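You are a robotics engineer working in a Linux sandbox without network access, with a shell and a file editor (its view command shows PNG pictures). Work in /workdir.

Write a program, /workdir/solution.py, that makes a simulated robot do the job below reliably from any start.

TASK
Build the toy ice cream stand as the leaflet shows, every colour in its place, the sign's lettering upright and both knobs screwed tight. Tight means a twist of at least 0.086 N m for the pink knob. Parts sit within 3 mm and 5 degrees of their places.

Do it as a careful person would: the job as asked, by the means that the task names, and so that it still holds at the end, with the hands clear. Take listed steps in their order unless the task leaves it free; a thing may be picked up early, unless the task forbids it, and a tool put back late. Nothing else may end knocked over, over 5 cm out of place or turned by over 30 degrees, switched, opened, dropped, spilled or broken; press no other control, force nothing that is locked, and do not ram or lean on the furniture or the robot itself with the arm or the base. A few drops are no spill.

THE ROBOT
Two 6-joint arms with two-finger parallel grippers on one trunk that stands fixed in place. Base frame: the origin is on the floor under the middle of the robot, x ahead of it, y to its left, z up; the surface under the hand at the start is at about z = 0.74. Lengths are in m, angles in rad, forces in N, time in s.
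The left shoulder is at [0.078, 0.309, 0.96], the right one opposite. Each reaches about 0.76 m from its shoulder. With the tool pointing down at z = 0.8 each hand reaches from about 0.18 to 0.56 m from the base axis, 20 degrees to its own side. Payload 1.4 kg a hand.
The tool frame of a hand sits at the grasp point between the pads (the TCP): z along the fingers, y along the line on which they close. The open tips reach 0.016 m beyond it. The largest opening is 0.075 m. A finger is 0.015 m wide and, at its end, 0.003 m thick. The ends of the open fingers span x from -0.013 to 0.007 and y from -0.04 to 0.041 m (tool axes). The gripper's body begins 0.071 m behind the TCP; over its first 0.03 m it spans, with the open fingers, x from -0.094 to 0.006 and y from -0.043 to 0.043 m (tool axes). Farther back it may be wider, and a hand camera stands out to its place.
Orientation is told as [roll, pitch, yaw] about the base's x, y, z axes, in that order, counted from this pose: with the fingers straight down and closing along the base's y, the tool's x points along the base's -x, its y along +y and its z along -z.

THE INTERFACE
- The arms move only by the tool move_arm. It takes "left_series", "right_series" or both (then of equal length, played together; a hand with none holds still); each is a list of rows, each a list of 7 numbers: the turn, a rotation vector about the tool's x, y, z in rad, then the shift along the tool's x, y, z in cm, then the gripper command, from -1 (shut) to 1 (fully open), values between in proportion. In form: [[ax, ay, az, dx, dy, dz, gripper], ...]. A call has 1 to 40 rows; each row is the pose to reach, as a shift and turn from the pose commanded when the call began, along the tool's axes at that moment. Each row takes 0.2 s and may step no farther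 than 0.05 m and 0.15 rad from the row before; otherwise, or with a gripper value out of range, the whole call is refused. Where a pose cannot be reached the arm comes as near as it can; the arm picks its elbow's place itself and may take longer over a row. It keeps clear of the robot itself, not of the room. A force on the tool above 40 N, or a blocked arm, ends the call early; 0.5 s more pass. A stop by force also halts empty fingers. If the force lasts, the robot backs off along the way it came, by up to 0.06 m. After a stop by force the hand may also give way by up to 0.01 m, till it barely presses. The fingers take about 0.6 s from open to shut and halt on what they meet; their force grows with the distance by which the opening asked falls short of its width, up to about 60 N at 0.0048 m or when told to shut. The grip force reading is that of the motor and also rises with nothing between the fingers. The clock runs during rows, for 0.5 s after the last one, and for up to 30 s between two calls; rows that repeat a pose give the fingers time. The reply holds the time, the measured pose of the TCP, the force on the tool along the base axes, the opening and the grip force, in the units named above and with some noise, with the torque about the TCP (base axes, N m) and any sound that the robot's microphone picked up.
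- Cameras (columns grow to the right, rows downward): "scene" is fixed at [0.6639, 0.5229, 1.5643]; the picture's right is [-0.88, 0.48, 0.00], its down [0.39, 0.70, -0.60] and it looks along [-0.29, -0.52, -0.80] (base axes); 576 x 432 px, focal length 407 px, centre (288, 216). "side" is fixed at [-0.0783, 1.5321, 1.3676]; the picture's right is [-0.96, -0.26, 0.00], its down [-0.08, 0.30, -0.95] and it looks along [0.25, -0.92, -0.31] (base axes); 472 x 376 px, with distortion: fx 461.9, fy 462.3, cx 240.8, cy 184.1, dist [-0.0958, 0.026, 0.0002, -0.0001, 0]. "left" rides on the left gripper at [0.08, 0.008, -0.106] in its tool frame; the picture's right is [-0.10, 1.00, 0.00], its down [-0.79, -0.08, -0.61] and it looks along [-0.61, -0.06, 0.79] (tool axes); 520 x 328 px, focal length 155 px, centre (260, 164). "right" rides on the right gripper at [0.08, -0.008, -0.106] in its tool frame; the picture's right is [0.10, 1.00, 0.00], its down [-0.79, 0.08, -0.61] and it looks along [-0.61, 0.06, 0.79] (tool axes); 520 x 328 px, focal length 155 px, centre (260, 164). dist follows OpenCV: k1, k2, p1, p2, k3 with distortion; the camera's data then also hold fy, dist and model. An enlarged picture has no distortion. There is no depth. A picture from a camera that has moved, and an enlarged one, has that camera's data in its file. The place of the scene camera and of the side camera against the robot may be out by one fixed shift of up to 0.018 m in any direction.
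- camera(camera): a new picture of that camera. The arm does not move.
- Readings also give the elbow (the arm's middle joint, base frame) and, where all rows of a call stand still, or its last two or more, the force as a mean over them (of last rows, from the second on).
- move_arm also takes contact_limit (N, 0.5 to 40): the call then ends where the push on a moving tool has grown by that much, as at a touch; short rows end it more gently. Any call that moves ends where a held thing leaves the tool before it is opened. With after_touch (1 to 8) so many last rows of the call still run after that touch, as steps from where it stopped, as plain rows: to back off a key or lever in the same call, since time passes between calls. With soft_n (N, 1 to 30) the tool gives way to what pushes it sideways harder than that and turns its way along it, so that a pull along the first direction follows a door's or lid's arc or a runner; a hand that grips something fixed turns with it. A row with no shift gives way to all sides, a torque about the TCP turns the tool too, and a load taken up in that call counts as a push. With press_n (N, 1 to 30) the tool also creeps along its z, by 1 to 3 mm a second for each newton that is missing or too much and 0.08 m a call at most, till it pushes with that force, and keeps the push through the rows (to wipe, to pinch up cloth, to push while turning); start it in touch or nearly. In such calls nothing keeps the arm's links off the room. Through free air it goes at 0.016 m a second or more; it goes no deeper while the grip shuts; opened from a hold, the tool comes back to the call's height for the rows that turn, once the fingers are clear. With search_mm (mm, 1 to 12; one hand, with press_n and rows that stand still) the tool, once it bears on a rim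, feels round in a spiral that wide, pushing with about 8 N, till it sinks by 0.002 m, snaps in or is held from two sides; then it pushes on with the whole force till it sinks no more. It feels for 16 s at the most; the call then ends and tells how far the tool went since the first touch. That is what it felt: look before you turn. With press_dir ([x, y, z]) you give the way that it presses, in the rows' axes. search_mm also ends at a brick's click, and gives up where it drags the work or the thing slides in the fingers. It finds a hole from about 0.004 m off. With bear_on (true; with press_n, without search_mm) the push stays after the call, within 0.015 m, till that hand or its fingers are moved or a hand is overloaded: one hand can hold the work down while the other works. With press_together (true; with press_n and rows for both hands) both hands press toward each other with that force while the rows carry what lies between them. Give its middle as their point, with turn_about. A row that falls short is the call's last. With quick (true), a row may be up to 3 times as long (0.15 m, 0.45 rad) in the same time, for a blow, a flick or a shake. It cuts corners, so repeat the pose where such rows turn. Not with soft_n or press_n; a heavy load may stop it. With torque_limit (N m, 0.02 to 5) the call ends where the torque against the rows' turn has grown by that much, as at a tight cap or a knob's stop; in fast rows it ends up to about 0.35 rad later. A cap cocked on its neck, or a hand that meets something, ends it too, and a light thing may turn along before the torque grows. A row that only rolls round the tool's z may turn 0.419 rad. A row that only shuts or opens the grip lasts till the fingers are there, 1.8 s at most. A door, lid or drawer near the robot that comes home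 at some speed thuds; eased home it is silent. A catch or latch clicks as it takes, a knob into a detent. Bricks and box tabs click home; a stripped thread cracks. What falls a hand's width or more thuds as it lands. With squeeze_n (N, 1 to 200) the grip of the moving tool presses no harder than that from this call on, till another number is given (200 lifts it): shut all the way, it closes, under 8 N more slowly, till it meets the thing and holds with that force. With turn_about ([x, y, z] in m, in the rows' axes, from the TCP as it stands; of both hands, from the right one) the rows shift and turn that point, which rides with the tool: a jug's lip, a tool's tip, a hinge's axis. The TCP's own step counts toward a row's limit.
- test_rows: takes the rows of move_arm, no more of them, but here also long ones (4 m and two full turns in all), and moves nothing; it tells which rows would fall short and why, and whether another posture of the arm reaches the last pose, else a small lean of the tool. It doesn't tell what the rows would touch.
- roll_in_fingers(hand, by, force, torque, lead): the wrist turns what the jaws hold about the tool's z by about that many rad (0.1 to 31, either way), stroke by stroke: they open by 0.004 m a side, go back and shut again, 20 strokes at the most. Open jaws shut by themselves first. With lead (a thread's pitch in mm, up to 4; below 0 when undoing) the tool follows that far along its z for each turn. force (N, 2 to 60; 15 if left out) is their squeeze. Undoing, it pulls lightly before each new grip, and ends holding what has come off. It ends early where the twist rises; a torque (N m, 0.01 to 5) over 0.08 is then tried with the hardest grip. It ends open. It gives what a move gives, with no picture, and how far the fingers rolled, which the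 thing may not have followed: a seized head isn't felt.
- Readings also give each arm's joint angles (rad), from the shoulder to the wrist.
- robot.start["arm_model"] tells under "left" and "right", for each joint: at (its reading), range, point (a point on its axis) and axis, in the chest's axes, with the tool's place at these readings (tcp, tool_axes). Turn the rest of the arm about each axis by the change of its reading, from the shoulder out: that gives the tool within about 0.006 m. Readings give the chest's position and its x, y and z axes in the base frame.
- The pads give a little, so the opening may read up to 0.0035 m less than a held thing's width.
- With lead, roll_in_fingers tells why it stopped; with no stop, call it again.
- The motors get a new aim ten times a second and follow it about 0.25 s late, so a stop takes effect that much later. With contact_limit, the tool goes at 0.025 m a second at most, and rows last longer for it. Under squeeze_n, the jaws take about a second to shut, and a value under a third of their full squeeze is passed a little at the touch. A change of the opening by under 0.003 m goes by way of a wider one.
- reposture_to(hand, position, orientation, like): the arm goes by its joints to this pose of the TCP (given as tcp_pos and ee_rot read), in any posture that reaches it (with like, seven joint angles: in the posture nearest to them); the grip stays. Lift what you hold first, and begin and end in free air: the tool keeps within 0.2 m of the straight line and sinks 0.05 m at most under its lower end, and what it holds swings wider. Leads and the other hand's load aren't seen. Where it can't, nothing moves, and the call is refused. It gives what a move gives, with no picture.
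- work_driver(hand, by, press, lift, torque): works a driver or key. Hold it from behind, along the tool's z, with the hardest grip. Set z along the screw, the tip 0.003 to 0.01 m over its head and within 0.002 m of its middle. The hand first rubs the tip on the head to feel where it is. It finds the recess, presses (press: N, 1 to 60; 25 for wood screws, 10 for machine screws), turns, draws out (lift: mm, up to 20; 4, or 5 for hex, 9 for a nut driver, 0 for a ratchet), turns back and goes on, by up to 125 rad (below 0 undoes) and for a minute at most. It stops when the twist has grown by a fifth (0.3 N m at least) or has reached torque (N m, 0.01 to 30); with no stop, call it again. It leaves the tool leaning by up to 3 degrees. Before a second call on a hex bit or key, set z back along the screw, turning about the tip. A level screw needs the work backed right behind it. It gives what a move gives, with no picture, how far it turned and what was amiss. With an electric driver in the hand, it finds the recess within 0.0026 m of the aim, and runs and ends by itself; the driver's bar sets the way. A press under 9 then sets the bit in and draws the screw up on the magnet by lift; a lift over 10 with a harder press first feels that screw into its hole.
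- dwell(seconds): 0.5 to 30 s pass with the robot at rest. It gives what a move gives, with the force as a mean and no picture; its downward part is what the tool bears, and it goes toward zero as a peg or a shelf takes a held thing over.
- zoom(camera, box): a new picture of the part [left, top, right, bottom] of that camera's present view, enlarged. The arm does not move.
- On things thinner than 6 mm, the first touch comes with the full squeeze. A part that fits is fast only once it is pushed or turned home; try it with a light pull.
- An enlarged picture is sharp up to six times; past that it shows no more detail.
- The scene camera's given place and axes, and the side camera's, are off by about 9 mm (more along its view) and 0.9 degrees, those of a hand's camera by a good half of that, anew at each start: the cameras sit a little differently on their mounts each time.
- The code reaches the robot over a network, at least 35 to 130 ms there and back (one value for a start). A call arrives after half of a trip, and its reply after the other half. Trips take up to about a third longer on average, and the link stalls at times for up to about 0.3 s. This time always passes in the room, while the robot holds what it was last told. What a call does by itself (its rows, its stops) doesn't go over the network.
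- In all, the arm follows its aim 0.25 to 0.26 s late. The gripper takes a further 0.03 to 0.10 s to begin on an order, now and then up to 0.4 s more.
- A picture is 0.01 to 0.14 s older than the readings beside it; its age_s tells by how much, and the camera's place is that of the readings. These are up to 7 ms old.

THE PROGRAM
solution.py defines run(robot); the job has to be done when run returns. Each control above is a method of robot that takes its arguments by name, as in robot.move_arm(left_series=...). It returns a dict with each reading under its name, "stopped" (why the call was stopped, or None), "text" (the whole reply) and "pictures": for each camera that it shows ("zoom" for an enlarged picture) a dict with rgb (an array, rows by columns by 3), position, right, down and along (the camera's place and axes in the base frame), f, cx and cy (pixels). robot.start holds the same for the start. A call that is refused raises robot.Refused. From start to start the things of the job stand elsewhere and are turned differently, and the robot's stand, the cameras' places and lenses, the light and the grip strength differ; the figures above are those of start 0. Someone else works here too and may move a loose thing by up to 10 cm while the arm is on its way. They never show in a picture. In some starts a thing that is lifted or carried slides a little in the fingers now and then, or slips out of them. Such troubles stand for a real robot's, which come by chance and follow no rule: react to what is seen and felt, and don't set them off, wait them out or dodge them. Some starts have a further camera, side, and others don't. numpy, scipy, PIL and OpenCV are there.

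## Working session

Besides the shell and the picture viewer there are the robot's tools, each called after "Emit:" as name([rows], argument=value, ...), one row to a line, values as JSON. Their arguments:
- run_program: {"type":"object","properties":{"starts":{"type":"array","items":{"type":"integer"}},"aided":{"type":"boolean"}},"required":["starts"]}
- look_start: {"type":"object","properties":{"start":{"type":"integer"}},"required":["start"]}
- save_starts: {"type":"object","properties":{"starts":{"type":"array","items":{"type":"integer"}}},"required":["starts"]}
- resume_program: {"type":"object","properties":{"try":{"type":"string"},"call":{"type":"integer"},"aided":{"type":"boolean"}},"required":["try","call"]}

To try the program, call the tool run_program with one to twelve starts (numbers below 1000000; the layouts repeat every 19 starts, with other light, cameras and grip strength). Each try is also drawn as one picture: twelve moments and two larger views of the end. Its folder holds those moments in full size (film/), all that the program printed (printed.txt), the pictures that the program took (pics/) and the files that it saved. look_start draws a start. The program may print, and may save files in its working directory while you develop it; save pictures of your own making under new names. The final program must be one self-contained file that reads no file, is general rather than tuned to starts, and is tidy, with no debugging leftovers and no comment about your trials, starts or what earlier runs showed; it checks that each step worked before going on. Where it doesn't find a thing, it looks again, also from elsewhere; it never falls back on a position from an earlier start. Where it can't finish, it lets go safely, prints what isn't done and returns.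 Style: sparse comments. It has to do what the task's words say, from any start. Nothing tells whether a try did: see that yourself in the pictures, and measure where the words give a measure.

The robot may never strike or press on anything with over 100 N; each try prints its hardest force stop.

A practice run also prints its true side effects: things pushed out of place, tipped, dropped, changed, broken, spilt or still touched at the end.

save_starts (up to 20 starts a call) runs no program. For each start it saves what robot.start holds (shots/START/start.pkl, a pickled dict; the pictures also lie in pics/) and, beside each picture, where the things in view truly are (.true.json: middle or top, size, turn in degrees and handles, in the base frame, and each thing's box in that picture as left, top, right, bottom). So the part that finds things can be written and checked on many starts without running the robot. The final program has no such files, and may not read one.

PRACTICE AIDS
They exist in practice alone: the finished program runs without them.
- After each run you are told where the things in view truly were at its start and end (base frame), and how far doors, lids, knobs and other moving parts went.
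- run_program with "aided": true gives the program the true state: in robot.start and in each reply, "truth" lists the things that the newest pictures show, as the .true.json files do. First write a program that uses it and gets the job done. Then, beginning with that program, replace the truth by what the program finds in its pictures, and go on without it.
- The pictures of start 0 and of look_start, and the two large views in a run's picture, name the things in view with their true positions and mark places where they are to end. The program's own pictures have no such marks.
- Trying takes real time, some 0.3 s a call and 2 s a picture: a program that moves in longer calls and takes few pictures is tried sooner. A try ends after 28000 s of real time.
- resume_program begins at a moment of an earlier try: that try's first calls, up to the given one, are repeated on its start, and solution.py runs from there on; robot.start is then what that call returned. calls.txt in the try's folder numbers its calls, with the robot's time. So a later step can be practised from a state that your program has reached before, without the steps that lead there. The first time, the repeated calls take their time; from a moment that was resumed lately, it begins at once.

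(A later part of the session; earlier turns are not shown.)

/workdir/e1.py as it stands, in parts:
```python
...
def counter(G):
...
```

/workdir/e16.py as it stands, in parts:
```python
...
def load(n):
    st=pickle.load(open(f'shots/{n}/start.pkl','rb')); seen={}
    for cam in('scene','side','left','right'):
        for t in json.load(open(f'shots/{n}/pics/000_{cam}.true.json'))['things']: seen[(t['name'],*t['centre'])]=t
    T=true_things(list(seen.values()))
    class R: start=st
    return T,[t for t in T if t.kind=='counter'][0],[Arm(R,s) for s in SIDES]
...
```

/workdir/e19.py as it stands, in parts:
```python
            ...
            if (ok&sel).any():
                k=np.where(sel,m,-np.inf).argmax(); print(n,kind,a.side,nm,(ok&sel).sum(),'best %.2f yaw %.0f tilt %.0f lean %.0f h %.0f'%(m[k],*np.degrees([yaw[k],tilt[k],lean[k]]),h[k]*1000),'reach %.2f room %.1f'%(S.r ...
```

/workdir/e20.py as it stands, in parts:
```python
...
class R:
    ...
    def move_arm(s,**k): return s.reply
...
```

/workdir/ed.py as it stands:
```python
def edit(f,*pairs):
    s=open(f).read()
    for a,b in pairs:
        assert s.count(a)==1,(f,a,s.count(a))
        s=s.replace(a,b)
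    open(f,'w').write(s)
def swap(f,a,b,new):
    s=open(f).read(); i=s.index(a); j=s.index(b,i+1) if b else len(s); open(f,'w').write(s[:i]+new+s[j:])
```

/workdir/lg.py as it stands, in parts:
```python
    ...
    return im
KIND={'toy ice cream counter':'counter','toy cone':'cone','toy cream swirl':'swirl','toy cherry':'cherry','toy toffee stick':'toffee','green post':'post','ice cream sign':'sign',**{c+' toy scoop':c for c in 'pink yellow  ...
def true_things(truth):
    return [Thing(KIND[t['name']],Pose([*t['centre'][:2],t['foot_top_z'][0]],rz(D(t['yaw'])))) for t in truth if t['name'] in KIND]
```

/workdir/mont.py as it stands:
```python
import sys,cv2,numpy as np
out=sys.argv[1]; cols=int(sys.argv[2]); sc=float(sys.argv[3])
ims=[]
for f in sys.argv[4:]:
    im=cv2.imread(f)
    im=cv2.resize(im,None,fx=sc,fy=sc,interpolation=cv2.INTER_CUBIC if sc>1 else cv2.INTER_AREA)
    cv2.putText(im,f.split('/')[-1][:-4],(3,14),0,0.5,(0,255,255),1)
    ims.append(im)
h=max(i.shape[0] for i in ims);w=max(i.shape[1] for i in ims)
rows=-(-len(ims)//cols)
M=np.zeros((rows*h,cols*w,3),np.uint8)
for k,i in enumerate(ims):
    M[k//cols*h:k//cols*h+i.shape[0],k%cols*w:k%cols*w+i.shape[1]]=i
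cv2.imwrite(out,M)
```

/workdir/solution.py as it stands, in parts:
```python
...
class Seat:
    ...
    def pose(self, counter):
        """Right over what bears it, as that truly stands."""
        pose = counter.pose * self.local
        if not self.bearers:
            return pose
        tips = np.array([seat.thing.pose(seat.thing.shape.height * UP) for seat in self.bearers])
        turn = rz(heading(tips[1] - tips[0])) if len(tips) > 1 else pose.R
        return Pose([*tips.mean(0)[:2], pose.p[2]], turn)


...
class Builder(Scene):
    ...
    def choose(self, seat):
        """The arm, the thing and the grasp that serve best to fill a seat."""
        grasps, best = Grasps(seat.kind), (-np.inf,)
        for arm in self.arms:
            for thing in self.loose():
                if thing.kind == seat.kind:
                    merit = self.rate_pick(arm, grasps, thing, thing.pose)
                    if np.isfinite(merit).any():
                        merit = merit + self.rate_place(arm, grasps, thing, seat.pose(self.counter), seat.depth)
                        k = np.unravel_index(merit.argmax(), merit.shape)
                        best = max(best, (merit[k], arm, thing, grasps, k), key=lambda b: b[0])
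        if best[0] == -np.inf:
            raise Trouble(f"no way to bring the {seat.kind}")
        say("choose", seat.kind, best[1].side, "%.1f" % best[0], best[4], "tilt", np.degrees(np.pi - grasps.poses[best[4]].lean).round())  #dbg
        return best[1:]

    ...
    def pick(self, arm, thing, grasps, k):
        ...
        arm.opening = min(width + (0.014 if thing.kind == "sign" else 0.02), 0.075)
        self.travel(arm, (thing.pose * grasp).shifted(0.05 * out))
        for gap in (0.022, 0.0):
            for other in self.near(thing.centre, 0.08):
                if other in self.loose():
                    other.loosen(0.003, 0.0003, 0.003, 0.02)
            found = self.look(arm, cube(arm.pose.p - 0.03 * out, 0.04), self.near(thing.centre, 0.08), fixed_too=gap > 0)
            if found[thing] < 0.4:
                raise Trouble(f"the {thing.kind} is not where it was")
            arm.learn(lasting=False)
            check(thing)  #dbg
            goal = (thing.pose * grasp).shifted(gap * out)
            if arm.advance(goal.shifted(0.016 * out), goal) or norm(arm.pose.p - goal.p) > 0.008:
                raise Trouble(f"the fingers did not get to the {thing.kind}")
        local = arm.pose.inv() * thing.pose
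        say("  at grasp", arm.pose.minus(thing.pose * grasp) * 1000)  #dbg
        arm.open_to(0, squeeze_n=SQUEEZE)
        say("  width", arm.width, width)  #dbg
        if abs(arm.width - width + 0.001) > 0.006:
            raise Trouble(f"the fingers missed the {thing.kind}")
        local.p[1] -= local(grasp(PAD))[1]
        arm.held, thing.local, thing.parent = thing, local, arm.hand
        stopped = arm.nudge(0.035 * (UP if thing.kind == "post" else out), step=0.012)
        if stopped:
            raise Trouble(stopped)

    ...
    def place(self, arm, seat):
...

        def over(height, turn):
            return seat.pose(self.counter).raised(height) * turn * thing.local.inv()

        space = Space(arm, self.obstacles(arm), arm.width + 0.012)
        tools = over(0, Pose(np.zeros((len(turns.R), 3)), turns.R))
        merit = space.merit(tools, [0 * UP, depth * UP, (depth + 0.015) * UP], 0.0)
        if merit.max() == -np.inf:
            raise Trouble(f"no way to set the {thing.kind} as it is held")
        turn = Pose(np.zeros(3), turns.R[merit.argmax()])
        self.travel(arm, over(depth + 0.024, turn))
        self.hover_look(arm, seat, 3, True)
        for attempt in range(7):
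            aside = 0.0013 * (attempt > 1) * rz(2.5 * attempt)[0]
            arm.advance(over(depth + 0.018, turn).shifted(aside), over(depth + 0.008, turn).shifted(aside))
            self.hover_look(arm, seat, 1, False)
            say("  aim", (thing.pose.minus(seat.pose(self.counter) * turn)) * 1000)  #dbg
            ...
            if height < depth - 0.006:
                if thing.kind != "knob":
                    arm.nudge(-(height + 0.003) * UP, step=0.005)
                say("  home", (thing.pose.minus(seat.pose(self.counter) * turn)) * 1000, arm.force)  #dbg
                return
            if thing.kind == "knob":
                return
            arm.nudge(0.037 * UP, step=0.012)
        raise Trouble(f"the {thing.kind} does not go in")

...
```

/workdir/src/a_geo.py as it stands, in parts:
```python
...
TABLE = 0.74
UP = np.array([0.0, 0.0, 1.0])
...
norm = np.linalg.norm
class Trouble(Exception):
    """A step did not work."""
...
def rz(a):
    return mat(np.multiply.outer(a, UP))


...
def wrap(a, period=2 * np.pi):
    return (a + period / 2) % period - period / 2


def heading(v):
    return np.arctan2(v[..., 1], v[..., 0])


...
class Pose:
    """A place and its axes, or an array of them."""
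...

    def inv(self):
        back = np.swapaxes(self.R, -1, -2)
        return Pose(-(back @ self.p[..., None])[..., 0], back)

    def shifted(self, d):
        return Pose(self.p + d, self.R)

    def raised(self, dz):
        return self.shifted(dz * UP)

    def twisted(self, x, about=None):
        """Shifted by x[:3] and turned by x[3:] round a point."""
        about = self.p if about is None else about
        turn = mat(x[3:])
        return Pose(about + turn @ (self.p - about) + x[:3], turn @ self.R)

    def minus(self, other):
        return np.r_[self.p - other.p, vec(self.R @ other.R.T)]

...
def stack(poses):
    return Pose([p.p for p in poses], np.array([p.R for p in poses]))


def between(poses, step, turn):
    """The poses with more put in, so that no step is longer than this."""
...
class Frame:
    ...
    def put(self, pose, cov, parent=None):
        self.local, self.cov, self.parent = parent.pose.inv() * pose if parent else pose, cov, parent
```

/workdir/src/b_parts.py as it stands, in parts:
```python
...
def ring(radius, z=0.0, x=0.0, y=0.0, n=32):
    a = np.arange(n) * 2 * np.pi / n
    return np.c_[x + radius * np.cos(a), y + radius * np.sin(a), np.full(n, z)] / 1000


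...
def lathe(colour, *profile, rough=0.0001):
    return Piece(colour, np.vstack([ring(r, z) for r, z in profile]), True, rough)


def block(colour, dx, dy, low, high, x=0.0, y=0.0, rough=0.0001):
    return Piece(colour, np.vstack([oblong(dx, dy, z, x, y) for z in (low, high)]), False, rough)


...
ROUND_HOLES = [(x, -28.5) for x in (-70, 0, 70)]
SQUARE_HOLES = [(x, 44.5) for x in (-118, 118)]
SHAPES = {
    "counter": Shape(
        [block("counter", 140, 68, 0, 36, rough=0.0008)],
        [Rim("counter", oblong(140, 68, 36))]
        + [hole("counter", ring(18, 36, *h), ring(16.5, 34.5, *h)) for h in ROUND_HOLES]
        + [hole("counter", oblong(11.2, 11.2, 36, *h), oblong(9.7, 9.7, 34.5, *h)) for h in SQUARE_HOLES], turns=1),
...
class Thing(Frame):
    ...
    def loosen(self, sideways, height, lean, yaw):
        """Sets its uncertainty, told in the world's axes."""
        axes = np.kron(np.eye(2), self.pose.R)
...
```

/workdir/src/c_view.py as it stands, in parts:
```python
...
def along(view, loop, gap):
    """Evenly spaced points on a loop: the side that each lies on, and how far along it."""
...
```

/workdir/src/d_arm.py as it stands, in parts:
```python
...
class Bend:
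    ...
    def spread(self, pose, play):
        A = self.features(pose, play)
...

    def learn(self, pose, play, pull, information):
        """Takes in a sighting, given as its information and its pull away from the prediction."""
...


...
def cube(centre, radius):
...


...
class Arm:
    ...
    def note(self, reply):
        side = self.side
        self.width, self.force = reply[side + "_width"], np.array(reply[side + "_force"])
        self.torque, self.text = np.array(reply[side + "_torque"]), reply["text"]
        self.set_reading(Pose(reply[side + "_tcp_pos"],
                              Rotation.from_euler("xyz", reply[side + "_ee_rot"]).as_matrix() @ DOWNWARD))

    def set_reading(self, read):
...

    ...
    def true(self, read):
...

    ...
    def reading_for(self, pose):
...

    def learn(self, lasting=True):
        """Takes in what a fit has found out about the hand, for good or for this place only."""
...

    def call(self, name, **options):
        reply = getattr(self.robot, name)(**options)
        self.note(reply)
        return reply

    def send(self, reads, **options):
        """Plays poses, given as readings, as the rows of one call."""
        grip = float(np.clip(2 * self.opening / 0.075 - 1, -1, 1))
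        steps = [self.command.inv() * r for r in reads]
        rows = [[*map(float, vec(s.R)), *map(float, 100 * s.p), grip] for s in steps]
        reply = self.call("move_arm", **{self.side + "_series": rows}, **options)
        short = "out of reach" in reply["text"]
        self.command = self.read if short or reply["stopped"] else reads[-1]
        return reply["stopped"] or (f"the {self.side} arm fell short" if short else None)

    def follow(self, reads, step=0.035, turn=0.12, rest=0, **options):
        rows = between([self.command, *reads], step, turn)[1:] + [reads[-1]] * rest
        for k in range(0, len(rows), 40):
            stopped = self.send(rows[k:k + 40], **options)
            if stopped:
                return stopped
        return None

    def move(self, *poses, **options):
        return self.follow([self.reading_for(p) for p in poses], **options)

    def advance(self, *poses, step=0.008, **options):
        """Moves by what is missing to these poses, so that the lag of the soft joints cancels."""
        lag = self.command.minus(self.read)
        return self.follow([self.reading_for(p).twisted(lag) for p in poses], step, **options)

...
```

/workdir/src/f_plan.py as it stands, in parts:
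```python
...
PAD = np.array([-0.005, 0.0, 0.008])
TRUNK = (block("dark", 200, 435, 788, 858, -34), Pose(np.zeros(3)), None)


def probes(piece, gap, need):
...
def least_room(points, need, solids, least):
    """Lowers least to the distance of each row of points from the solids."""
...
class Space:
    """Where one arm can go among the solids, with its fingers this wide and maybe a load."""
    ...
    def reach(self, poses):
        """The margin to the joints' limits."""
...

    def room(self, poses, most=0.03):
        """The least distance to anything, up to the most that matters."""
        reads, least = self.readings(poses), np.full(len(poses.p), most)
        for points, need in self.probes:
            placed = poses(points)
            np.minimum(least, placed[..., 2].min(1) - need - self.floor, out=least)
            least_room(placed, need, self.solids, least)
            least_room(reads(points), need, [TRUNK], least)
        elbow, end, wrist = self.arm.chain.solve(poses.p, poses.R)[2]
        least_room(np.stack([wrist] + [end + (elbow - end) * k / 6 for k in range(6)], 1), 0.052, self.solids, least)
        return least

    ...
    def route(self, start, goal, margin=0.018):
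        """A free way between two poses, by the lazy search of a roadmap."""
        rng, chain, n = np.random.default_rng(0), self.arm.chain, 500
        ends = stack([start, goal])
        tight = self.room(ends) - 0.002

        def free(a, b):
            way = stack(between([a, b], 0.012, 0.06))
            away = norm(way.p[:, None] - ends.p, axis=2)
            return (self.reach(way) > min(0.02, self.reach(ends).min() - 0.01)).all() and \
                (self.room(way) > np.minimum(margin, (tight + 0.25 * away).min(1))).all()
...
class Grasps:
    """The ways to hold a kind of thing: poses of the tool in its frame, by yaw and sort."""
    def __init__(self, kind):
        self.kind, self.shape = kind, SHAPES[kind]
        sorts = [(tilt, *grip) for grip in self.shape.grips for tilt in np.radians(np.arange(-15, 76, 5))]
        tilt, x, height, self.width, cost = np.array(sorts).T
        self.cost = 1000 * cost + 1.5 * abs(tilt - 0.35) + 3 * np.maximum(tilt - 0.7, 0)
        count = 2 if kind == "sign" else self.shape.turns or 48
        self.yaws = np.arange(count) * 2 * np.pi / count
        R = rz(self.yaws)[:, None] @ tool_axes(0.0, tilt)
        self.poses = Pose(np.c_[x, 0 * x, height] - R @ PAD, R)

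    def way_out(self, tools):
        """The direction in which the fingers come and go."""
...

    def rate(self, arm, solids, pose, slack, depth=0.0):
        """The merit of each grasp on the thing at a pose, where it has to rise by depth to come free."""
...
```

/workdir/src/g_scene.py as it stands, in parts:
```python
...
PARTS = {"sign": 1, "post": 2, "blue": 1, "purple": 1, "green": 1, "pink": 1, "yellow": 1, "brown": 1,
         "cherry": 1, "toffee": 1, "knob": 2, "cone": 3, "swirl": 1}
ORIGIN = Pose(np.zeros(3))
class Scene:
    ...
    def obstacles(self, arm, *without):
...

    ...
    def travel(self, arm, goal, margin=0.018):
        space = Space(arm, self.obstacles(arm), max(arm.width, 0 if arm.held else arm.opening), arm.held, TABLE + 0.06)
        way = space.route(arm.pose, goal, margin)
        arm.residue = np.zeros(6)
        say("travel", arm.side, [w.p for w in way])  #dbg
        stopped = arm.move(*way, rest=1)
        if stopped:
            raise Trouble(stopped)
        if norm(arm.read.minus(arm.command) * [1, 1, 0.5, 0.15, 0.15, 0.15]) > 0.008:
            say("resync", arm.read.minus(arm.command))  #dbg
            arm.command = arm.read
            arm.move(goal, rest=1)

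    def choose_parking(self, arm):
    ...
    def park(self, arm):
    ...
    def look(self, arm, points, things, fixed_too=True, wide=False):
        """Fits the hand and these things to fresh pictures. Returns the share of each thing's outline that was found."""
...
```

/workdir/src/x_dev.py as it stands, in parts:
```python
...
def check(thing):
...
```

```bash
cd /workdir && cp -r src old/src_$(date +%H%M) && python3 - <<'E'
from ed import edit,swap
swap('src/d_arm.py','        short = "out of reach" in reply["text"]','    def move(','''        short = "out of reach" in reply["text"]
        self.command = self.read if short or reply["stopped"] else reads[-1]
        if reply["stopped"] and "torque_limit" in options and "torque" in reply["stopped"]:
            return True
        if short or reply["stopped"]:
            raise Trouble(reply["stopped"] or f"the {self.side} arm fell short")
        return False

    def follow(self, reads, step=0.035, turn=0.12, rest=0, **options):
        """Returns whether the twist asked for has ended the move."""
        rows = between([self.command, *reads], step, turn)[1:] + [reads[-1]] * rest
        return any(self.send(rows[k:k + 40], **options) for k in range(0, len(rows), 40))

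''')
swap('src/d_arm.py','    def advance(',None,'''    def advance(self, *poses, step=0.008):
        """Moves by what is missing to these poses, so that the lag of the soft joints cancels."""
        lag = self.command.minus(self.read)
        self.follow([self.reading_for(p).twisted(lag) for p in poses], step)

    def nudge(self, shift, step=0.012):
        self.follow([self.command.shifted(shift)], step)

    def arrive(self, *poses, **options):
        """Moves through free air, and finds the commanded pose again if a stop has left it uncertain."""
        self.move(*poses, rest=1, **options)
        if norm(self.read.minus(self.command) * [1, 1, 0.5, 0.15, 0.15, 0.15]) > 0.007:
            say("resync", self.read.minus(self.command) * 1000)  #dbg
            self.command = self.read
            self.move(poses[-1], rest=1)

    def open_to(self, width, **options):
        self.opening = min(width, 0.075)
        self.send([self.command] * 3, **options)
''')
edit('src/d_arm.py',('''        self.torque, self.text = np.array(reply[side + "_torque"]), reply["text"]
''',''),('''        self.width, self.force = reply[side + "_width"], np.array(reply[side + "_force"])
''','''        self.width = reply[side + "_width"]
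        self.force, self.torque = np.array(reply[side + "_force"]), np.array(reply[side + "_torque"])  #dbg
'''),('''    def call(self, name, **options):
        reply = getattr(self.robot, name)(**options)
        self.note(reply)
        return reply

''',''),('''        reply = self.call("move_arm", **{self.side + "_series": rows}, **options)
''','''        reply = self.robot.move_arm(**{self.side + "_series": rows}, **options)
        self.note(reply)
'''))
edit('src/f_plan.py',('''TRUNK = (block("dark", 200, 435, 788, 858, -34), Pose(np.zeros(3)), None)
''','''TRUNK = (block("dark", 200, 435, 788, 858, -34), Pose(np.zeros(3)), None)
SHOULDER = lathe("dark", (55, -100), (55, 120))
'''),('''            least_room(reads(points), need, [TRUNK], least)''','''            least_room(reads(points), need, [TRUNK, (SHOULDER, Pose(self.arm.chain.base), None)], least)'''),
('''        rng, chain, n = np.random.default_rng(0), self.arm.chain, 500''','''        rng, chain, n = np.random.default_rng(), self.arm.chain, 500'''))
edit('src/g_scene.py',('''        stopped = arm.move(*way, rest=1)
        if stopped:
            raise Trouble(stopped)
        if norm(arm.read.minus(arm.command) * [1, 1, 0.5, 0.15, 0.15, 0.15]) > 0.008:
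            say("resync", arm.read.minus(arm.command))  #dbg
            arm.command = arm.read
            arm.move(goal, rest=1)
''','''        arm.arrive(*way)
'''))
E
cat > src/h_work.py <<'E'


# ---------------------------------------------------------------- the work

SQUEEZE = 50
PITCH, THREAD, TWIST = 0.0015, 0.009, 0.2


class Seat:
    """A place on or beside the counter: where a part goes, how deep it slides in, and the seats that bear it."""

    def __init__(self, kind, local, depth=0.0, bearers=()):
        self.kind, self.local, self.depth, self.bearers = kind, local, depth, bearers
        self.thing, self.done = None, False

    def pose(self, counter):
        """Right over what bears it, as that truly stands."""
        pose = counter.pose * self.local
        if not self.bearers:
            return pose
        tips = np.array([seat.thing.pose(seat.thing.shape.height * UP) for seat in self.bearers])
        turn = rz(heading(tips[1] - tips[0])) if len(tips) > 1 else pose.R
        return Pose([*tips.mean(0)[:2], pose.p[2]], turn)


def leaflet():
    """The seats in the order of the leaflet's steps. A knob's seat is where its thread begins."""
    def seat(kind, hole, z, depth, *bearers):
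        return Seat(kind, Pose(np.r_[hole, z] / 1000), depth / 1000, bearers)

    seats = [seat("cone", hole, 18, 18) for hole in ROUND_HOLES]
    for z, row in ((74, "pink yellow blue"), (108, "brown green purple"), (142, "swirl cherry toffee")):
        seats += [seat(kind, hole, z, 11, below) for kind, hole, below in zip(row.split(), ROUND_HOLES, seats[-3:])]
    posts = [seat("post", hole, 18, 18) for hole in SQUARE_HOLES]
    sign = seat("sign", np.mean(SQUARE_HOLES, 0), 178, 52, *posts)
    return seats + posts + [sign] + [seat("knob", hole, 227, 3, post) for hole, post in zip(SQUARE_HOLES, posts)]


def leaning(angle):
    """A turn of the sign about its long axis."""
    return ORIGIN.twisted(np.array([0, 0, 0, angle, 0, 0]), 0.026 * UP)


def longest_run(free):
    """The length and the last index of the longest run round a ring."""
    best, length = (0, 0), 0
    for k in range(2 * len(free)):
        length = (length + 1) * free[k % len(free)]
        best = max(best, (length, k))
    return best


class Pick:
    """A way to take a thing. The hand may come in leaning; the thing then turns to it as the fingers shut."""

    def __init__(self, arm, thing, grasps, merit, lean):
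        k = np.unravel_index(merit.argmax(), merit.shape)
        self.arm, self.thing, self.grasps, self.lean = arm, thing, grasps, lean
        self.merit, self.grasp, self.width = merit[k], grasps.poses[k], grasps.width[k[1]]

    @property
    def tool(self):
        return self.thing.pose * self.lean * self.grasp


class Builder(Scene):
    def __init__(self, robot):
        super().__init__(robot)
        self.seats, self.tried = leaflet(), []
        self.sign_seat = next(seat for seat in self.seats if seat.kind == "sign")

    def loose(self):
        fixed = [seat.thing for seat in self.seats]
        return [thing for thing in self.things if thing not in fixed and thing.kind in PARTS]

    def near(self, point, radius):
        return [thing for thing in self.things if thing.kind in [*PARTS, "counter"]
                and norm(thing.pose(thing.shape.skin) - point, axis=1).min() < radius]

    # ------------------------------------------------------------ choosing

    def rate_pick(self, arm, grasps, thing, pose, lean=ORIGIN):
        """The merit of each grasp on the thing at a pose; less for those like one that has failed."""
        solids = self.solids(thing) + Thing(thing.kind, pose).solids()
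        merit = grasps.rate(arm, solids, pose * lean, grasps.slack, 0.016 * (thing.kind == "post"))
        tools = pose * lean * grasps.poses
        for failed in self.tried:
            if failed.arm is arm:
                apart = norm(tools.R - failed.tool.R, axis=(2, 3)) / 0.5 + norm(tools.p - failed.tool.p, axis=2) / 0.05
                merit -= 1.5 * np.exp(-apart ** 2)
        return merit

    def rate_place(self, arm, grasps, thing, seat):
        return grasps.rate(arm, self.solids(thing), seat.pose(self.counter), 0.012, seat.depth).max(0) - grasps.cost

    def openings(self, grasps):
        """Each arm, loose thing and lean with which there is a grasp, and the merits of the grasps."""
        found = []
        for thing in self.loose():
            for arm in self.arms * (thing.kind == grasps.kind):
                for angle in (0, -0.17, 0.17, -0.33, 0.33) if thing.kind == "sign" else (0,):
                    merit = self.rate_pick(arm, grasps, thing, thing.pose, leaning(angle)) - 4 * abs(angle)
                    if np.isfinite(merit).any():
                        found.append((arm, thing, merit, leaning(angle)))
        return found

    def best_pick(self, grasps, openings, seat):
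        picks = [Pick(arm, thing, grasps, merit + self.rate_place(arm, grasps, thing, seat), lean)
                 for arm, thing, merit, lean in openings]
        return max((pick for pick in picks if pick.merit > -np.inf), key=lambda pick: pick.merit, default=None)

    def spots(self, thing, near):
        """Free places on the table for a thing, the nearest to a point first."""
        yaws = np.arange(6) * np.pi / 6 if thing.kind == "sign" else [0.0]
        poses = stack([Pose([x, y, TABLE], rz(yaw)) for x in np.arange(0.25, 0.56, 0.03)
                       for y in np.arange(-0.36, 0.37, 0.03) for yaw in yaws])
        skins, room = poses(thing.shape.skin), np.full(len(poses.p), 0.06)
        least_room(skins, 0.0, self.solids(thing), room)
        free = (room > 0.022) & (skins[..., 0].min(1) > 0.21)
        order = np.argsort((norm(poses.p - near, axis=1) - 3 * room)[free])
        chosen = []
        for pose in poses[free][order]:
            if not any(norm(pose.minus(other) * [1, 1, 1, 0, 0, 0.1]) < 0.05 for other in chosen):
                chosen.append(pose)
                yield Seat(thing.kind, self.counter.pose.inv() * pose)

    def choose(self, seat):
        """The best pick to fill a seat, and where to set the thing: there, or on the table for another grasp."""
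        grasps = Grasps(seat.kind)
        openings = self.openings(grasps)
        pick = self.best_pick(grasps, openings, seat)
        if pick:
            return pick, seat
        ways = []
        for thing in {opening[1] for opening in openings}:
            onward = [(arm, self.rate_place(arm, grasps, thing, seat)) for arm in self.arms]
            onward = [(arm, merit) for arm, merit in onward if np.isfinite(merit).any()]
            for count, spot in enumerate(self.spots(thing, (thing.pose.p + seat.pose(self.counter).p) / 2)):
                merit = max(((self.rate_pick(arm, grasps, thing, spot.pose(self.counter)) + merit).max()
                             for arm, merit in onward), default=-np.inf)
                pick = merit > -np.inf and self.best_pick(grasps, [o for o in openings if o[1] is thing], spot)
                if pick:
                    ways.append((min(merit, pick.merit), pick, spot))
                if len(ways) >= 5 or count > 60:
                    break
        if not ways:
            raise Trouble(f"no way to bring the {seat.kind}")
        return max(ways, key=lambda way: way[0])[1:]

    # ------------------------------------------------------------ taking and putting

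    def make_way(self, arm):
        for other in self.arms:
            if other is not arm:
                self.park(other)

    def take(self, pick):
        arm, thing, out = pick.arm, pick.thing, pick.grasps.way_out(pick.tool)
        self.make_way(arm)
        arm.opening = min(pick.width + pick.grasps.slack, 0.075)
        self.travel(arm, pick.tool.shifted(0.05 * out))
        for gap in (0.022, 0.0):
            around = self.near(thing.centre, 0.08)
            for other in set(around) & set(self.loose()):
                other.loosen(0.003, 0.0003, 0.003, 0.02)
            if self.look(arm, cube(arm.pose.p - 0.03 * out, 0.04), around, fixed_too=gap > 0)[thing] < 0.4:
                self.things.remove(thing)
                raise Trouble(f"the {thing.kind} is not where it was")
            arm.learn(lasting=False)
            check(thing)  #dbg
            goal = pick.tool.shifted(gap * out)
            arm.advance(goal.shifted(0.016 * out), goal)
            if norm(arm.pose.p - goal.p) > 0.008:
                raise Trouble(f"the fingers did not get to the {thing.kind}")
        local = arm.pose.inv() * thing.pose * pick.lean
        say("  at grasp", arm.pose.minus(pick.tool) * 1000)  #dbg
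        arm.open_to(0, squeeze_n=SQUEEZE)
        say("  width", arm.width, pick.width)  #dbg
        if abs(arm.width - pick.width + 0.001) > 0.006:
            raise Trouble(f"the fingers missed the {thing.kind}")
        local.p[1] -= local(pick.grasp(PAD))[1]
        arm.held, thing.local, thing.parent = thing, local, arm.hand
        arm.nudge(0.035 * (UP if thing.kind == "post" else out))

    def hover_look(self, arm, seat, slid, wide=False):
        """Measures the held thing, which may have slid by so many millimetres, against its seat."""
        thing, pose = arm.held, seat.pose(self.counter)
        things = [thing] + [other for other in self.near(pose.p, 0.13) if other not in self.loose()]
        local = thing.local
        for slid in (slid, 5, 12):
            thing.local, thing.cov = local, spread(*[0.001 * slid] * 3, *[0.015 * slid] * 3)
            for other in set(things) - {thing, self.counter}:
                other.loosen(0.0004, 0.0003, 0.003, 0.005)
            points = np.vstack([thing.pose(thing.shape.skin), cube(pose.p + seat.depth * UP, 0.025 + 0.002 * slid)])
            found = self.look(arm, points, things, wide=wide)
            if found[thing] > 0.45:
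                arm.learn(lasting=found.get(self.counter, 0) > 0.6)
                check(thing)  #dbg
                return
            arm.set_reading(arm.read)
        thing.local = local
        raise Trouble(f"the {thing.kind} does not show in the fingers")

    def rate_turns(self, arm, seat):
        """The ways round in which the held thing fits a seat, and their merits."""
        yaws = Grasps(seat.kind).yaws
        turns = Pose(np.zeros((len(yaws), 3)), rz(yaws))
        tools = seat.pose(self.counter) * turns * arm.held.local.inv()
        space = Space(arm, self.obstacles(arm), arm.width + 0.012)
        return turns, space.merit(tools, [0 * UP, seat.depth * UP, (seat.depth + 0.02) * UP], 0.0)

    def place(self, arm, seat):
        """Sets the held thing into a seat, and still holds it."""
        thing, depth, turn = arm.held, seat.depth, None

        def over(height):
            return seat.pose(self.counter).raised(height) * turns[turn] * thing.local.inv()

        for attempt in range(9):
            turns, merit = self.rate_turns(arm, seat)
            if merit.max() == -np.inf:
                raise Trouble(f"no way to set the {thing.kind} as it is held")
            if turn is None or merit[turn] == -np.inf or norm(over(depth + 0.024).minus(arm.pose)[3:]) > 0.08:
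                turn = merit.argmax()
                self.travel(arm, over(depth + 0.024))
                self.hover_look(arm, seat, 3, wide=True)
                continue
            aside = 0.0013 * (attempt > 2) * rz(2.5 * attempt)[0]
            arm.advance(over(depth + 0.018).shifted(aside), over(depth + 0.008).shifted(aside))
            self.hover_look(arm, seat, 1)
            say("  aim", thing.pose.minus(seat.pose(self.counter) * turns[turn]) * 1000)  #dbg
            if norm(over(depth + 0.008).minus(arm.pose) * [1, 1, 0.5, 0.1, 0.1, 0.1]) > 0.007:
                continue
            arm.advance(over(depth + 0.005).shifted(aside), over(max(depth - 0.013, -0.005)).shifted(aside), step=0.004)
            height = thing.pose.p[2] - seat.pose(self.counter).p[2]
            say("  down", thing.pose.minus(seat.pose(self.counter) * turns[turn]) * 1000, arm.force)  #dbg
            check(thing)  #dbg
            if self.on_thread(arm, seat) if seat.kind == "knob" and depth else height < max(depth - 0.006, 0.003):
                if depth > 0.005:
                    arm.nudge(-(height + 0.004) * UP, step=0.005)
                say("  home", thing.pose.minus(seat.pose(self.counter) * turns[turn]) * 1000, arm.force)  #dbg
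                return
            arm.nudge(0.037 * UP)
        raise Trouble(f"the {thing.kind} does not go in")

    def release(self, arm, seat):
        """Lets go, draws back, and checks that the thing sits in its seat."""
        thing, pose, arm.held = arm.held, seat.pose(self.counter), None
        turn = thing.pose.yaw + wrap(pose.yaw - thing.pose.yaw, np.pi / 2)
        thing.put(Pose(pose.p if seat.depth else [*thing.pose.p[:2], TABLE], rz(turn)), None, self.counter)
        arm.open_to(arm.width + 0.013)
        arm.nudge(0.045 * Grasps(thing.kind).way_out(arm.pose), step=0.015)
        expected = thing.local
        around = [other for other in self.near(pose.p, 0.1) if other not in self.loose()]
        for doubt in (1, 4):
            thing.local = expected
            thing.loosen(0.001 * doubt, 0.002 * doubt, 0.01 * doubt, 0.02 * doubt)
            points = np.vstack([thing.pose(thing.shape.skin), cube(pose.p, 0.03)])
            found = self.look(arm, points, [thing] + around)[thing]
            arm.set_reading(arm.read)
            say("  confirm", thing.pose.minus(pose) * 1000)  #dbg
            check(thing)  #dbg
            if found > 0.4:
                break
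        else:
            self.things.remove(thing)
            raise Trouble(f"the {thing.kind} did not stay where it was set")
        if seat.depth and (norm(thing.pose.p - pose.p) > 0.003 or thing.pose.lean > 0.07):
            raise Trouble(f"the {thing.kind} does not sit right")
        seat.thing = thing

    def fill(self, seat):
        pick, target = self.choose(seat)
        say("choose", seat.kind, pick.arm.side, "%.1f" % pick.merit, "tilt %.0f" % np.degrees(np.pi - pick.grasp.lean), "grip", pick.grasp(PAD) * 1000, "lean %.2f" % pick.lean.lean, "RELAY" * (target is not seat), target.pose(self.counter).p)  #dbg
        self.tried.append(pick)
        self.take(pick)
        self.place(pick.arm, target)
        self.release(pick.arm, target)
        self.tried.pop()
        seat.done = target is seat and seat.kind != "knob"

    # ------------------------------------------------------------ the knobs

    def knob_gap(self, arm, knob):
        """How far a knob is from the sign's top. The posts have play, so the sign may have gone along."""
        sign = self.sign_seat.thing
        rest = sign.local
        sign.loosen(0.0015, 0.002, 0.015, 0.008)
        knob.loosen(0.002, 0.002, 0.02, 0.02)
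        found = self.look(arm, cube(knob.pose.p, 0.035), [knob, sign])
        gap = sign.pose.inv()(knob.pose.p)[2] - sign.shape.height
        sign.local, sign.cov = rest, None
        arm.set_reading(arm.read)
        say("  gap %.1f" % (1000 * gap))  #dbg
        if found[knob] < 0.3:
            raise Trouble("the knob does not show")
        return gap

    def on_thread(self, arm, seat):
        """Whether the held knob has taken its thread. If so, a light pull lifts the post along."""
        if self.knob_gap(arm, arm.held) < THREAD + 0.0015:
            return True
        arm.nudge(0.015 * UP, step=0.004)
        taken = self.knob_gap(arm, arm.held) < THREAD + 0.003
        arm.nudge(-0.015 * UP, step=0.004)
        return taken

    def choose_stroke(self, seat):
        """The arm, the grasp and the range of yaws that give the longest stroke round a knob."""
        grasps, axis, strokes = Grasps("knob"), Pose(seat.pose(self.counter).p), []
        tools, step = axis * grasps.poses, grasps.yaws[1]
        for arm in self.arms:
            space = Space(arm, self.solids(seat.thing), 0.047)
            everywhere = np.full(tools.p.shape[:2], True)
            merit = space.merit(tools[everywhere], [(-THREAD - 0.001) * UP, 0.006 * UP], 0.001).reshape(everywhere.shape)
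            for sort, free in enumerate(np.isfinite(merit).T):
                length, last = longest_run(free)
                span, middle = min(length - 2, 20) * step, (last - (length - 1) / 2) * step
                strokes.append((span - 0.4 * grasps.cost[sort] + 0.01 * length, span, arm, grasps.poses[0, sort], middle))
        _, span, arm, grasp, middle = max(strokes, key=lambda stroke: stroke[0])
        if span < 0.3:
            raise Trouble("no way to turn the knob")
        say("stroke", arm.side, "tilt %.0f" % np.degrees(np.pi - grasp.lean), grasp(PAD) * 1000, "span %.0f" % np.degrees(span))  #dbg
        return arm, grasp, middle + span / 2, middle - span / 2

    def tighten(self, seat):
        """Turns a knob clockwise, stroke by stroke, till it is down and the twist has stopped two strokes."""
        knob, (arm, grasp, first, last) = seat.thing, self.choose_stroke(seat)
        home, middle = seat.pose(self.counter).p - THREAD * UP, (first + last) / 2
        gap, stops = knob.pose.p[2] - home[2], 0

        def at(yaw, height):
            return Pose(home + height * UP, rz(yaw)) * grasp

        def yaw_now():
            return middle + wrap((arm.pose * grasp.inv()).yaw - middle)

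        def arc(yaw, height, step=0.135):
            return [at(a, height) for a in np.linspace(yaw_now(), yaw, int(abs(yaw - yaw_now()) / step) + 2)[1:]]

        def measure():
            knob.put(Pose(home + gap * UP), None, self.counter)
            return np.clip(self.knob_gap(arm, knob), 0, THREAD + 0.003)

        self.make_way(arm)
        arm.opening = 0.047
        self.travel(arm, at(middle, gap + 0.025))
        self.look(arm, cube(knob.centre, 0.04), [thing for thing in self.near(home, 0.05)], wide=True)
        arm.learn(lasting=False)
        arm.move(at(middle, gap + 0.001), step=0.01)
        for count in range(int(THREAD / PITCH * 2 * np.pi / (first - last) * 1.5) + 6):
            if count % 5 == 0 or stops:
                gap = measure()
            if stops and gap > 0.002:
                stops = 0
            arm.arrive(*arc(first, gap + 0.001), turn=0.145)
            arm.open_to(0, squeeze_n=SQUEEZE)
            if abs(arm.width - 0.029) > 0.004:
                raise Trouble("the fingers missed the knob")
            way = arc(last, gap - 0.003 * (gap > THREAD - 0.001), 0.135 if gap > 0.0012 else 0.07)
            stopped = arm.move(*way, turn=0.145, rest=1, torque_limit=TWIST)
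            turned = first - yaw_now()
            say("  turned %.2f" % turned, stopped, "gap %.1f" % (1000 * gap), "w %.4f" % arm.width, (arm.pose * grasp.inv()).minus(Pose(home + gap * UP, rz(yaw_now()))) * 1000, arm.torque)  #dbg
            gap, stops = max(gap - PITCH * turned / (2 * np.pi), 0), stops + 1 if stopped else 0
            arm.open_to(0.047)
            if stops > 1 and turned < 0.4:
                break
        else:
            raise Trouble("the knob does not get tight")
        arm.arrive(*arc(middle, 0.001), at(middle, 0.03), turn=0.145)
        if measure() > 0.002:
            raise Trouble("the knob is stuck above the sign")
        seat.done = True

    # ------------------------------------------------------------ the whole job

    def set_down(self, arm):
        """Stands the held thing on a free place of the table."""
        for spot in self.spots(arm.held, np.array([0.33, arm.chain.base[1] / 3, TABLE])):
            if self.rate_turns(arm, spot)[1].max() > 1:
                self.place(arm, spot)
                return self.release(arm, spot)
        raise Trouble(f"no place to set the {arm.held.kind} down")

    def clear_hands(self):
        for arm in sorted(self.arms, key=lambda arm: -norm(arm.pose.p - arm.parking.p)):
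            if arm.held and arm.width < 0.005:
                self.things.remove(arm.held)
                arm.held = None
            if arm.held:
                self.set_down(arm)
            elif arm.opening == 0 and arm.width > 0.005:
                arm.open_to(arm.width + 0.013)
            self.park(arm)

    def build(self):
        troubles, upset = 0, False
        while troubles < 14:
            try:
                if upset:
                    self.clear_hands()
                    self.review()
                    upset = False
                seat = next((seat for seat in self.seats if not seat.done), None)
                if seat is None:
                    return self.clear_hands()
                if seat.thing:
                    self.tighten(seat)
                else:
                    self.fill(seat)
                robot_debug.mark(self)  #dbg
            except Trouble as trouble:
                print("Trying again:", trouble)
                say("TROUBLE", trouble)  #dbg
                troubles, upset = troubles + 1, True
        self.clear_hands()
E
python3 - <<'E'
from ed import edit,swap
edit('src/f_plan.py',('''        self.kind, self.shape = kind, SHAPES[kind]
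        sorts''','''        self.kind, self.shape, self.slack = kind, SHAPES[kind], 0.014 if kind == "sign" else 0.02
        sorts'''))
edit('src/a_geo.py',('''    def inv(self):''','''    def __len__(self):
        return len(self.p)

    def inv(self):'''))
E
sed -i 's/    def __len__(self):/XX/' src/a_geo.py && python3 - <<'E'
from ed import edit
edit('src/a_geo.py',('''XX
        return len(self.p)

''',''))
E
cat > e15.py <<'E'
from lg import *
def say(*a): print('   ',*a)
for n in map(int,sys.argv[1:]):
    st=pickle.load(open(f'shots/{n}/start.pkl','rb')); seen={}
    for cam in('scene','side','left','right'):
        try:
            for t in json.load(open(f'shots/{n}/pics/000_{cam}.true.json'))['things']: seen[(t['name'],*t['centre'])]=t
        except FileNotFoundError: pass
    T=true_things(list(seen.values()))
    class R: start=st
    b=Builder(R); b.things=T; b.counter=[t for t in T if t.kind=='counter'][0]; t0=time.time()
    p,q=[t for t in T if t.kind=='post']; T.append(Thing('holder', Pose([*(p.pose.p + q.pose.p)[:2] / 2, TABLE], rz(heading(p.pose.p - q.pose.p)))))
    out=f'{n}: '
    for seat in b.seats:
        if seat.kind=='knob':
            seat.thing=Thing('knob',seat.pose(b.counter)); T.append(seat.thing); o=[]
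            import lg; lg.say=lambda *a:o.append(a); b.choose_stroke(seat); out+=' knob:%s%s/%s'%(o[0][1][0],o[0][2][5:],o[0][4][5:]); continue
        while not seat.thing:
            try: pick,target=b.choose(seat)
            except Trouble: out+=f' {seat.kind[:3]}:NONE'; seat.thing=[t for t in b.loose() if t.kind==seat.kind][0]; seat.thing.local=seat.pose(b.counter); break
            out+=' %s:%s%d%s%s(%.1f)'%(seat.kind[:3],pick.arm.side[0],round(np.degrees(np.pi-pick.grasp.lean)),'L%.2f'%pick.lean.lean if pick.lean.lean>.01 else '','' if target is seat else '>RELAY%s'%target.pose(b.counter).p[:2].round(2),pick.merit)
            pick.thing.local=target.pose(b.counter); target.thing=pick.thing
    print(out,'%.0fs'%(time.time()-t0),flush=True)
E
(timeout 560 python3 e15.py 0 12 13 17 18 5 > /tmp/a.txt 2>&1 &  timeout 560 python3 e15.py 16 4 10 1 2 3 6 > /tmp/b.txt 2>&1; wait); cat /tmp/a.txt /tmp/b.txt
```

```text
0:  con:l20(4.8) con:l20(4.8) con:r20(4.8) pin:r20(4.2) yel:l20(4.2) blu:l25(4.0) bro:r5(3.4) gre:l20(4.2) pur:l20(4.2) swi:l10(2.6) che:r15(3.1) tof:r20(4.7) pos:r35(4.3) pos:r30(4.4) sig:l15L0.33(1.3) knob:l20/150 knob:r20/150 61s
12:  con:l20(4.8) con:l25(4.6) con:r45(3.8) pin:r20(4.2) yel:l35(3.6) blu:NONE bro:r20(4.2) gre:r20(4.2) pur:r35(3.6) swi:l20(2.5) che:r15(3.1) tof:r20(4.7) pos:r30(3.8) pos:r30(4.4) sig:r45L0.17(1.3) knob:l45/105 knob:r35/135 44s
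13:  con:l20(4.8) con:r20(4.8) con:l25(4.6) pin:r5(3.8) yel:l20(4.2) blu:r25(4.0) bro:r20(4.2) gre:l20(4.1) pur:l30(3.8) swi:l20(2.6) che:r20(3.1) tof:r30(4.3) pos:r30(4.4) pos:l40(4.2) sig:l15L0.33(1.0) knob:l20/150 knob:l45/97 51s
17:  con:l20(4.8) con:r20(4.7) con:l25(4.6) pin:r20(4.2) yel:l20(4.2) blu:r20(4.2) bro:r20(4.2) gre:r5(3.8) pur:r25(4.0) swi:l15(2.6) che:r10(3.1) tof:r20(4.7) pos:r20(4.0) pos:r30(4.4) sig:r15L0.33(1.5) knob:l30/127 knob:r20/150 52s
18:  con:l20(4.8) con:r20(4.8) con:r20(4.8) pin:r5(3.8) yel:l20(4.2) blu:r20(4.2) bro:r20(4.2) gre:l20(4.2) pur:l30(3.8) swi:r10(2.6) che:r5(3.1) tof:r20(4.7) pos:r30(4.0) pos:r30(4.4) sig:r35(3.6) knob:l20/135 knob:r20/150 65s
5:  con:r20(4.8) con:l20(4.8) con:l50(3.4) pin:r20(4.2) yel:r20(4.2) blu:r20(4.2) bro:r20(4.2) gre:l35(3.6) pur:l40(3.5) swi:r50(0.9) che:r15(3.1) tof:r35(4.2) pos:r40(3.8) pos:r30(4.4) sig:r45(2.3) knob:l45/112 knob:r40/135 49s
16:  con:l20(4.8) con:r20(4.8) con:l40(4.0) pin:r20(4.2) yel:l20(4.2) blu:r20(4.2) bro:r25(4.0) gre:l20(4.2) pur:l20(4.2) swi:l25(2.4) che:l50(0.8) tof:r20(4.7) pos:r55(2.7) pos:r35(3.6) sig:r50(2.5) knob:l35/127 knob:r40/127 59s
4:  con:r20(4.8) con:l20(4.8) con:l30(4.5) pin:r20(4.2) yel:l20(4.2) blu:r25(3.8) bro:r20(4.2) gre:l20(4.1) pur:l35(3.6) swi:l20(2.6) che:r20(3.0) tof:r35(4.2) pos:r35(4.3) pos:r55(2.6) sig:l25(3.9) knob:l20/150 knob:l50/75 54s
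10:  con:l20(4.8) con:l20(4.8) con:r30(4.4) pin:r20(4.2) yel:l20(4.2) blu:r35(3.6) bro:r20(4.2) gre:l20(4.2) pur:l30(3.8) swi:l15(2.6) che:l20(3.1) tof:l30(4.2) pos:r20(3.9) pos:r60(2.2) sig:l25(4.0) knob:l20/150 knob:l45/90 57s
1:  con:l20(4.8) con:l20(4.8) con:r45(3.8) pin:r20(4.2) yel:l20(4.2) blu:r20(4.2) bro:r20(4.2) gre:l20(4.2) pur:l30(3.8) swi:r30(1.9) che:r15(3.1) tof:r20(4.7) pos:r40(3.8) pos:r30(4.4) sig:r40(3.0) knob:l40/120 knob:r30/135 52s
2:  con:l20(4.8) con:r20(4.8) con:r35(4.4) pin:r20(4.2) yel:l20(4.2) blu:r25(4.0) bro:r20(4.2) gre:r20(4.2) pur:l25(4.0) swi:l15(2.6) che:r20(3.1) tof:r20(4.7) pos:r30(3.9) pos:r30(4.4) sig:l40(3.5) knob:l30/135 knob:r20/150 62s
3:  con:r20(4.8) con:l20(4.8) con:r20(4.8) pin:r20(4.2) yel:l20(4.2) blu:r20(4.2) bro:r20(4.2) gre:l20(4.2) pur:l25(3.9) swi:l20(2.6) che:r25(2.9) tof:r0(3.4) pos:r30(3.9) pos:r30(4.4) sig:l40(3.4) knob:l35/135 knob:r20/135 62s
6:  con:r20(4.8) con:r20(4.8) con:l20(4.8) pin:r20(4.2) yel:l20(4.2) blu:r20(4.2) bro:r20(4.1) gre:l20(4.2) pur:l20(4.2) swi:r35(1.9) che:l20(2.9) tof:r25(4.5) pos:r30(4.3) pos:r30(4.4) sig:l25(4.0) knob:r20/150 knob:l20/150 56s
```

```bash
cd /workdir && cat > e23.py <<'E'
from lg import *
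n=12
st=pickle.load(open(f'shots/{n}/start.pkl','rb')); seen={}
for cam in('scene','side','left','right'):
    try:
        for t in json.load(open(f'shots/{n}/pics/000_{cam}.true.json'))['things']: seen[(t['name'],*t['centre'])]=t
    except FileNotFoundError: pass
T=true_things(list(seen.values()))
class R: start=st
b=Builder(R); b.things=T; b.counter=[t for t in T if t.kind=='counter'][0]
p,q=[t for t in T if t.kind=='post']; T.append(Thing('holder', Pose([*(p.pose.p + q.pose.p)[:2] / 2, TABLE], rz(heading(p.pose.p - q.pose.p)))))
for t in T: print(t.kind,t.pose.p[:2],np.degrees(t.pose.yaw).round())
blue=[t for t in T if t.kind=='blue'][0]; g=Grasps('blue')
for name,drop in (('all',[]),('no cones,pink,yellow',['cone','pink','yellow']),('no posts',['post','cone','pink','yellow'])):
    b.things=[t for t in T if t.kind not in drop]
    for a in b.arms:
        m=b.rate_pick(a,g,blue,blue.pose); print(name,a.side,np.isfinite(m).sum(),m.max())
b.things=[t for t in T if t.kind not in ['cone','pink','yellow']]
a=b.arms[1]; tools=(blue.pose*g.poses); ok=np.full(tools.p.shape[:2],True)
for w in(0.064,0.056):
    sp=Space(a,b.solids(),w); r=sp.reach(tools[ok]); room=np.min([sp.room(tools[ok].raised(d)) for d in (0,.025,.05)],0); room[r<0.03]=-1
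    k=np.argsort(-room)[:5]; print([(i//57*7.5,i%19*5-15,i%57//19,r[i].round(2),room[i].round(4)) for i in k])
E
python3 e23.py; python3 mont.py v/a.png 2 1.3 shots/12/pics/000_scene.png shots/12/pics/000_right.png
```

```text
counter [ 0.458 -0.115] -89.0
cone [0.504 0.342] 61.0
pink [ 0.514 -0.426] -28.0
brown [ 0.414 -0.359] 5.0
swirl [0.472 0.277] -94.0
cone [ 0.693 -0.159] -56.0
yellow [0.664 0.247] 24.0
green [0.311 0.109] 61.0
cherry [ 0.297 -0.194] 145.0
cone [0.492 0.103] -16.0
blue [ 0.689 -0.332] 98.0
purple [0.427 0.19 ] 24.0
toffee [ 0.472 -0.304] 27.0
post [ 0.585 -0.292] -90.0
post [ 0.585 -0.348] -90.0
sign [ 0.357 -0.108] -89.0
holder [ 0.585 -0.32 ] 90.0
all left 0 -inf
all right 0 -inf
no cones,pink,yellow left 0 -inf
no cones,pink,yellow right 0 -inf
no posts left 0 -inf
no posts right 64 2.1358092601325858
[(np.float64(202.5), np.int64(60), np.int64(2), np.float64(0.11), np.float64(0.0022)), (np.float64(307.5), np.int64(50), np.int64(2), np.float64(0.18), np.float64(0.0015)), (np.float64(315.0), np.int64(60), np.int64(2), np.float64(0.15), np.float64(-0.0009)), (np.float64(307.5), np.int64(55), np.int64(1), np.float64(0.35), np.float64(-0.001)), (np.float64(307.5), np.int64(55), np.int64(2), np.float64(0.35), np.float64(-0.001))]
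[(np.float64(202.5), np.int64(60), np.int64(2), np.float64(0.11), np.float64(0.0057)), (np.float64(307.5), np.int64(50), np.int64(2), np.float64(0.18), np.float64(0.0025)), (np.float64(315.0), np.int64(60), np.int64(2), np.float64(0.15), np.float64(0.0023)), (np.float64(307.5), np.int64(55), np.int64(2), np.float64(0.35), np.float64(0.0012)), (np.float64(307.5), np.int64(55), np.int64(1), np.float64(0.35), np.float64(-0.0006))]
```

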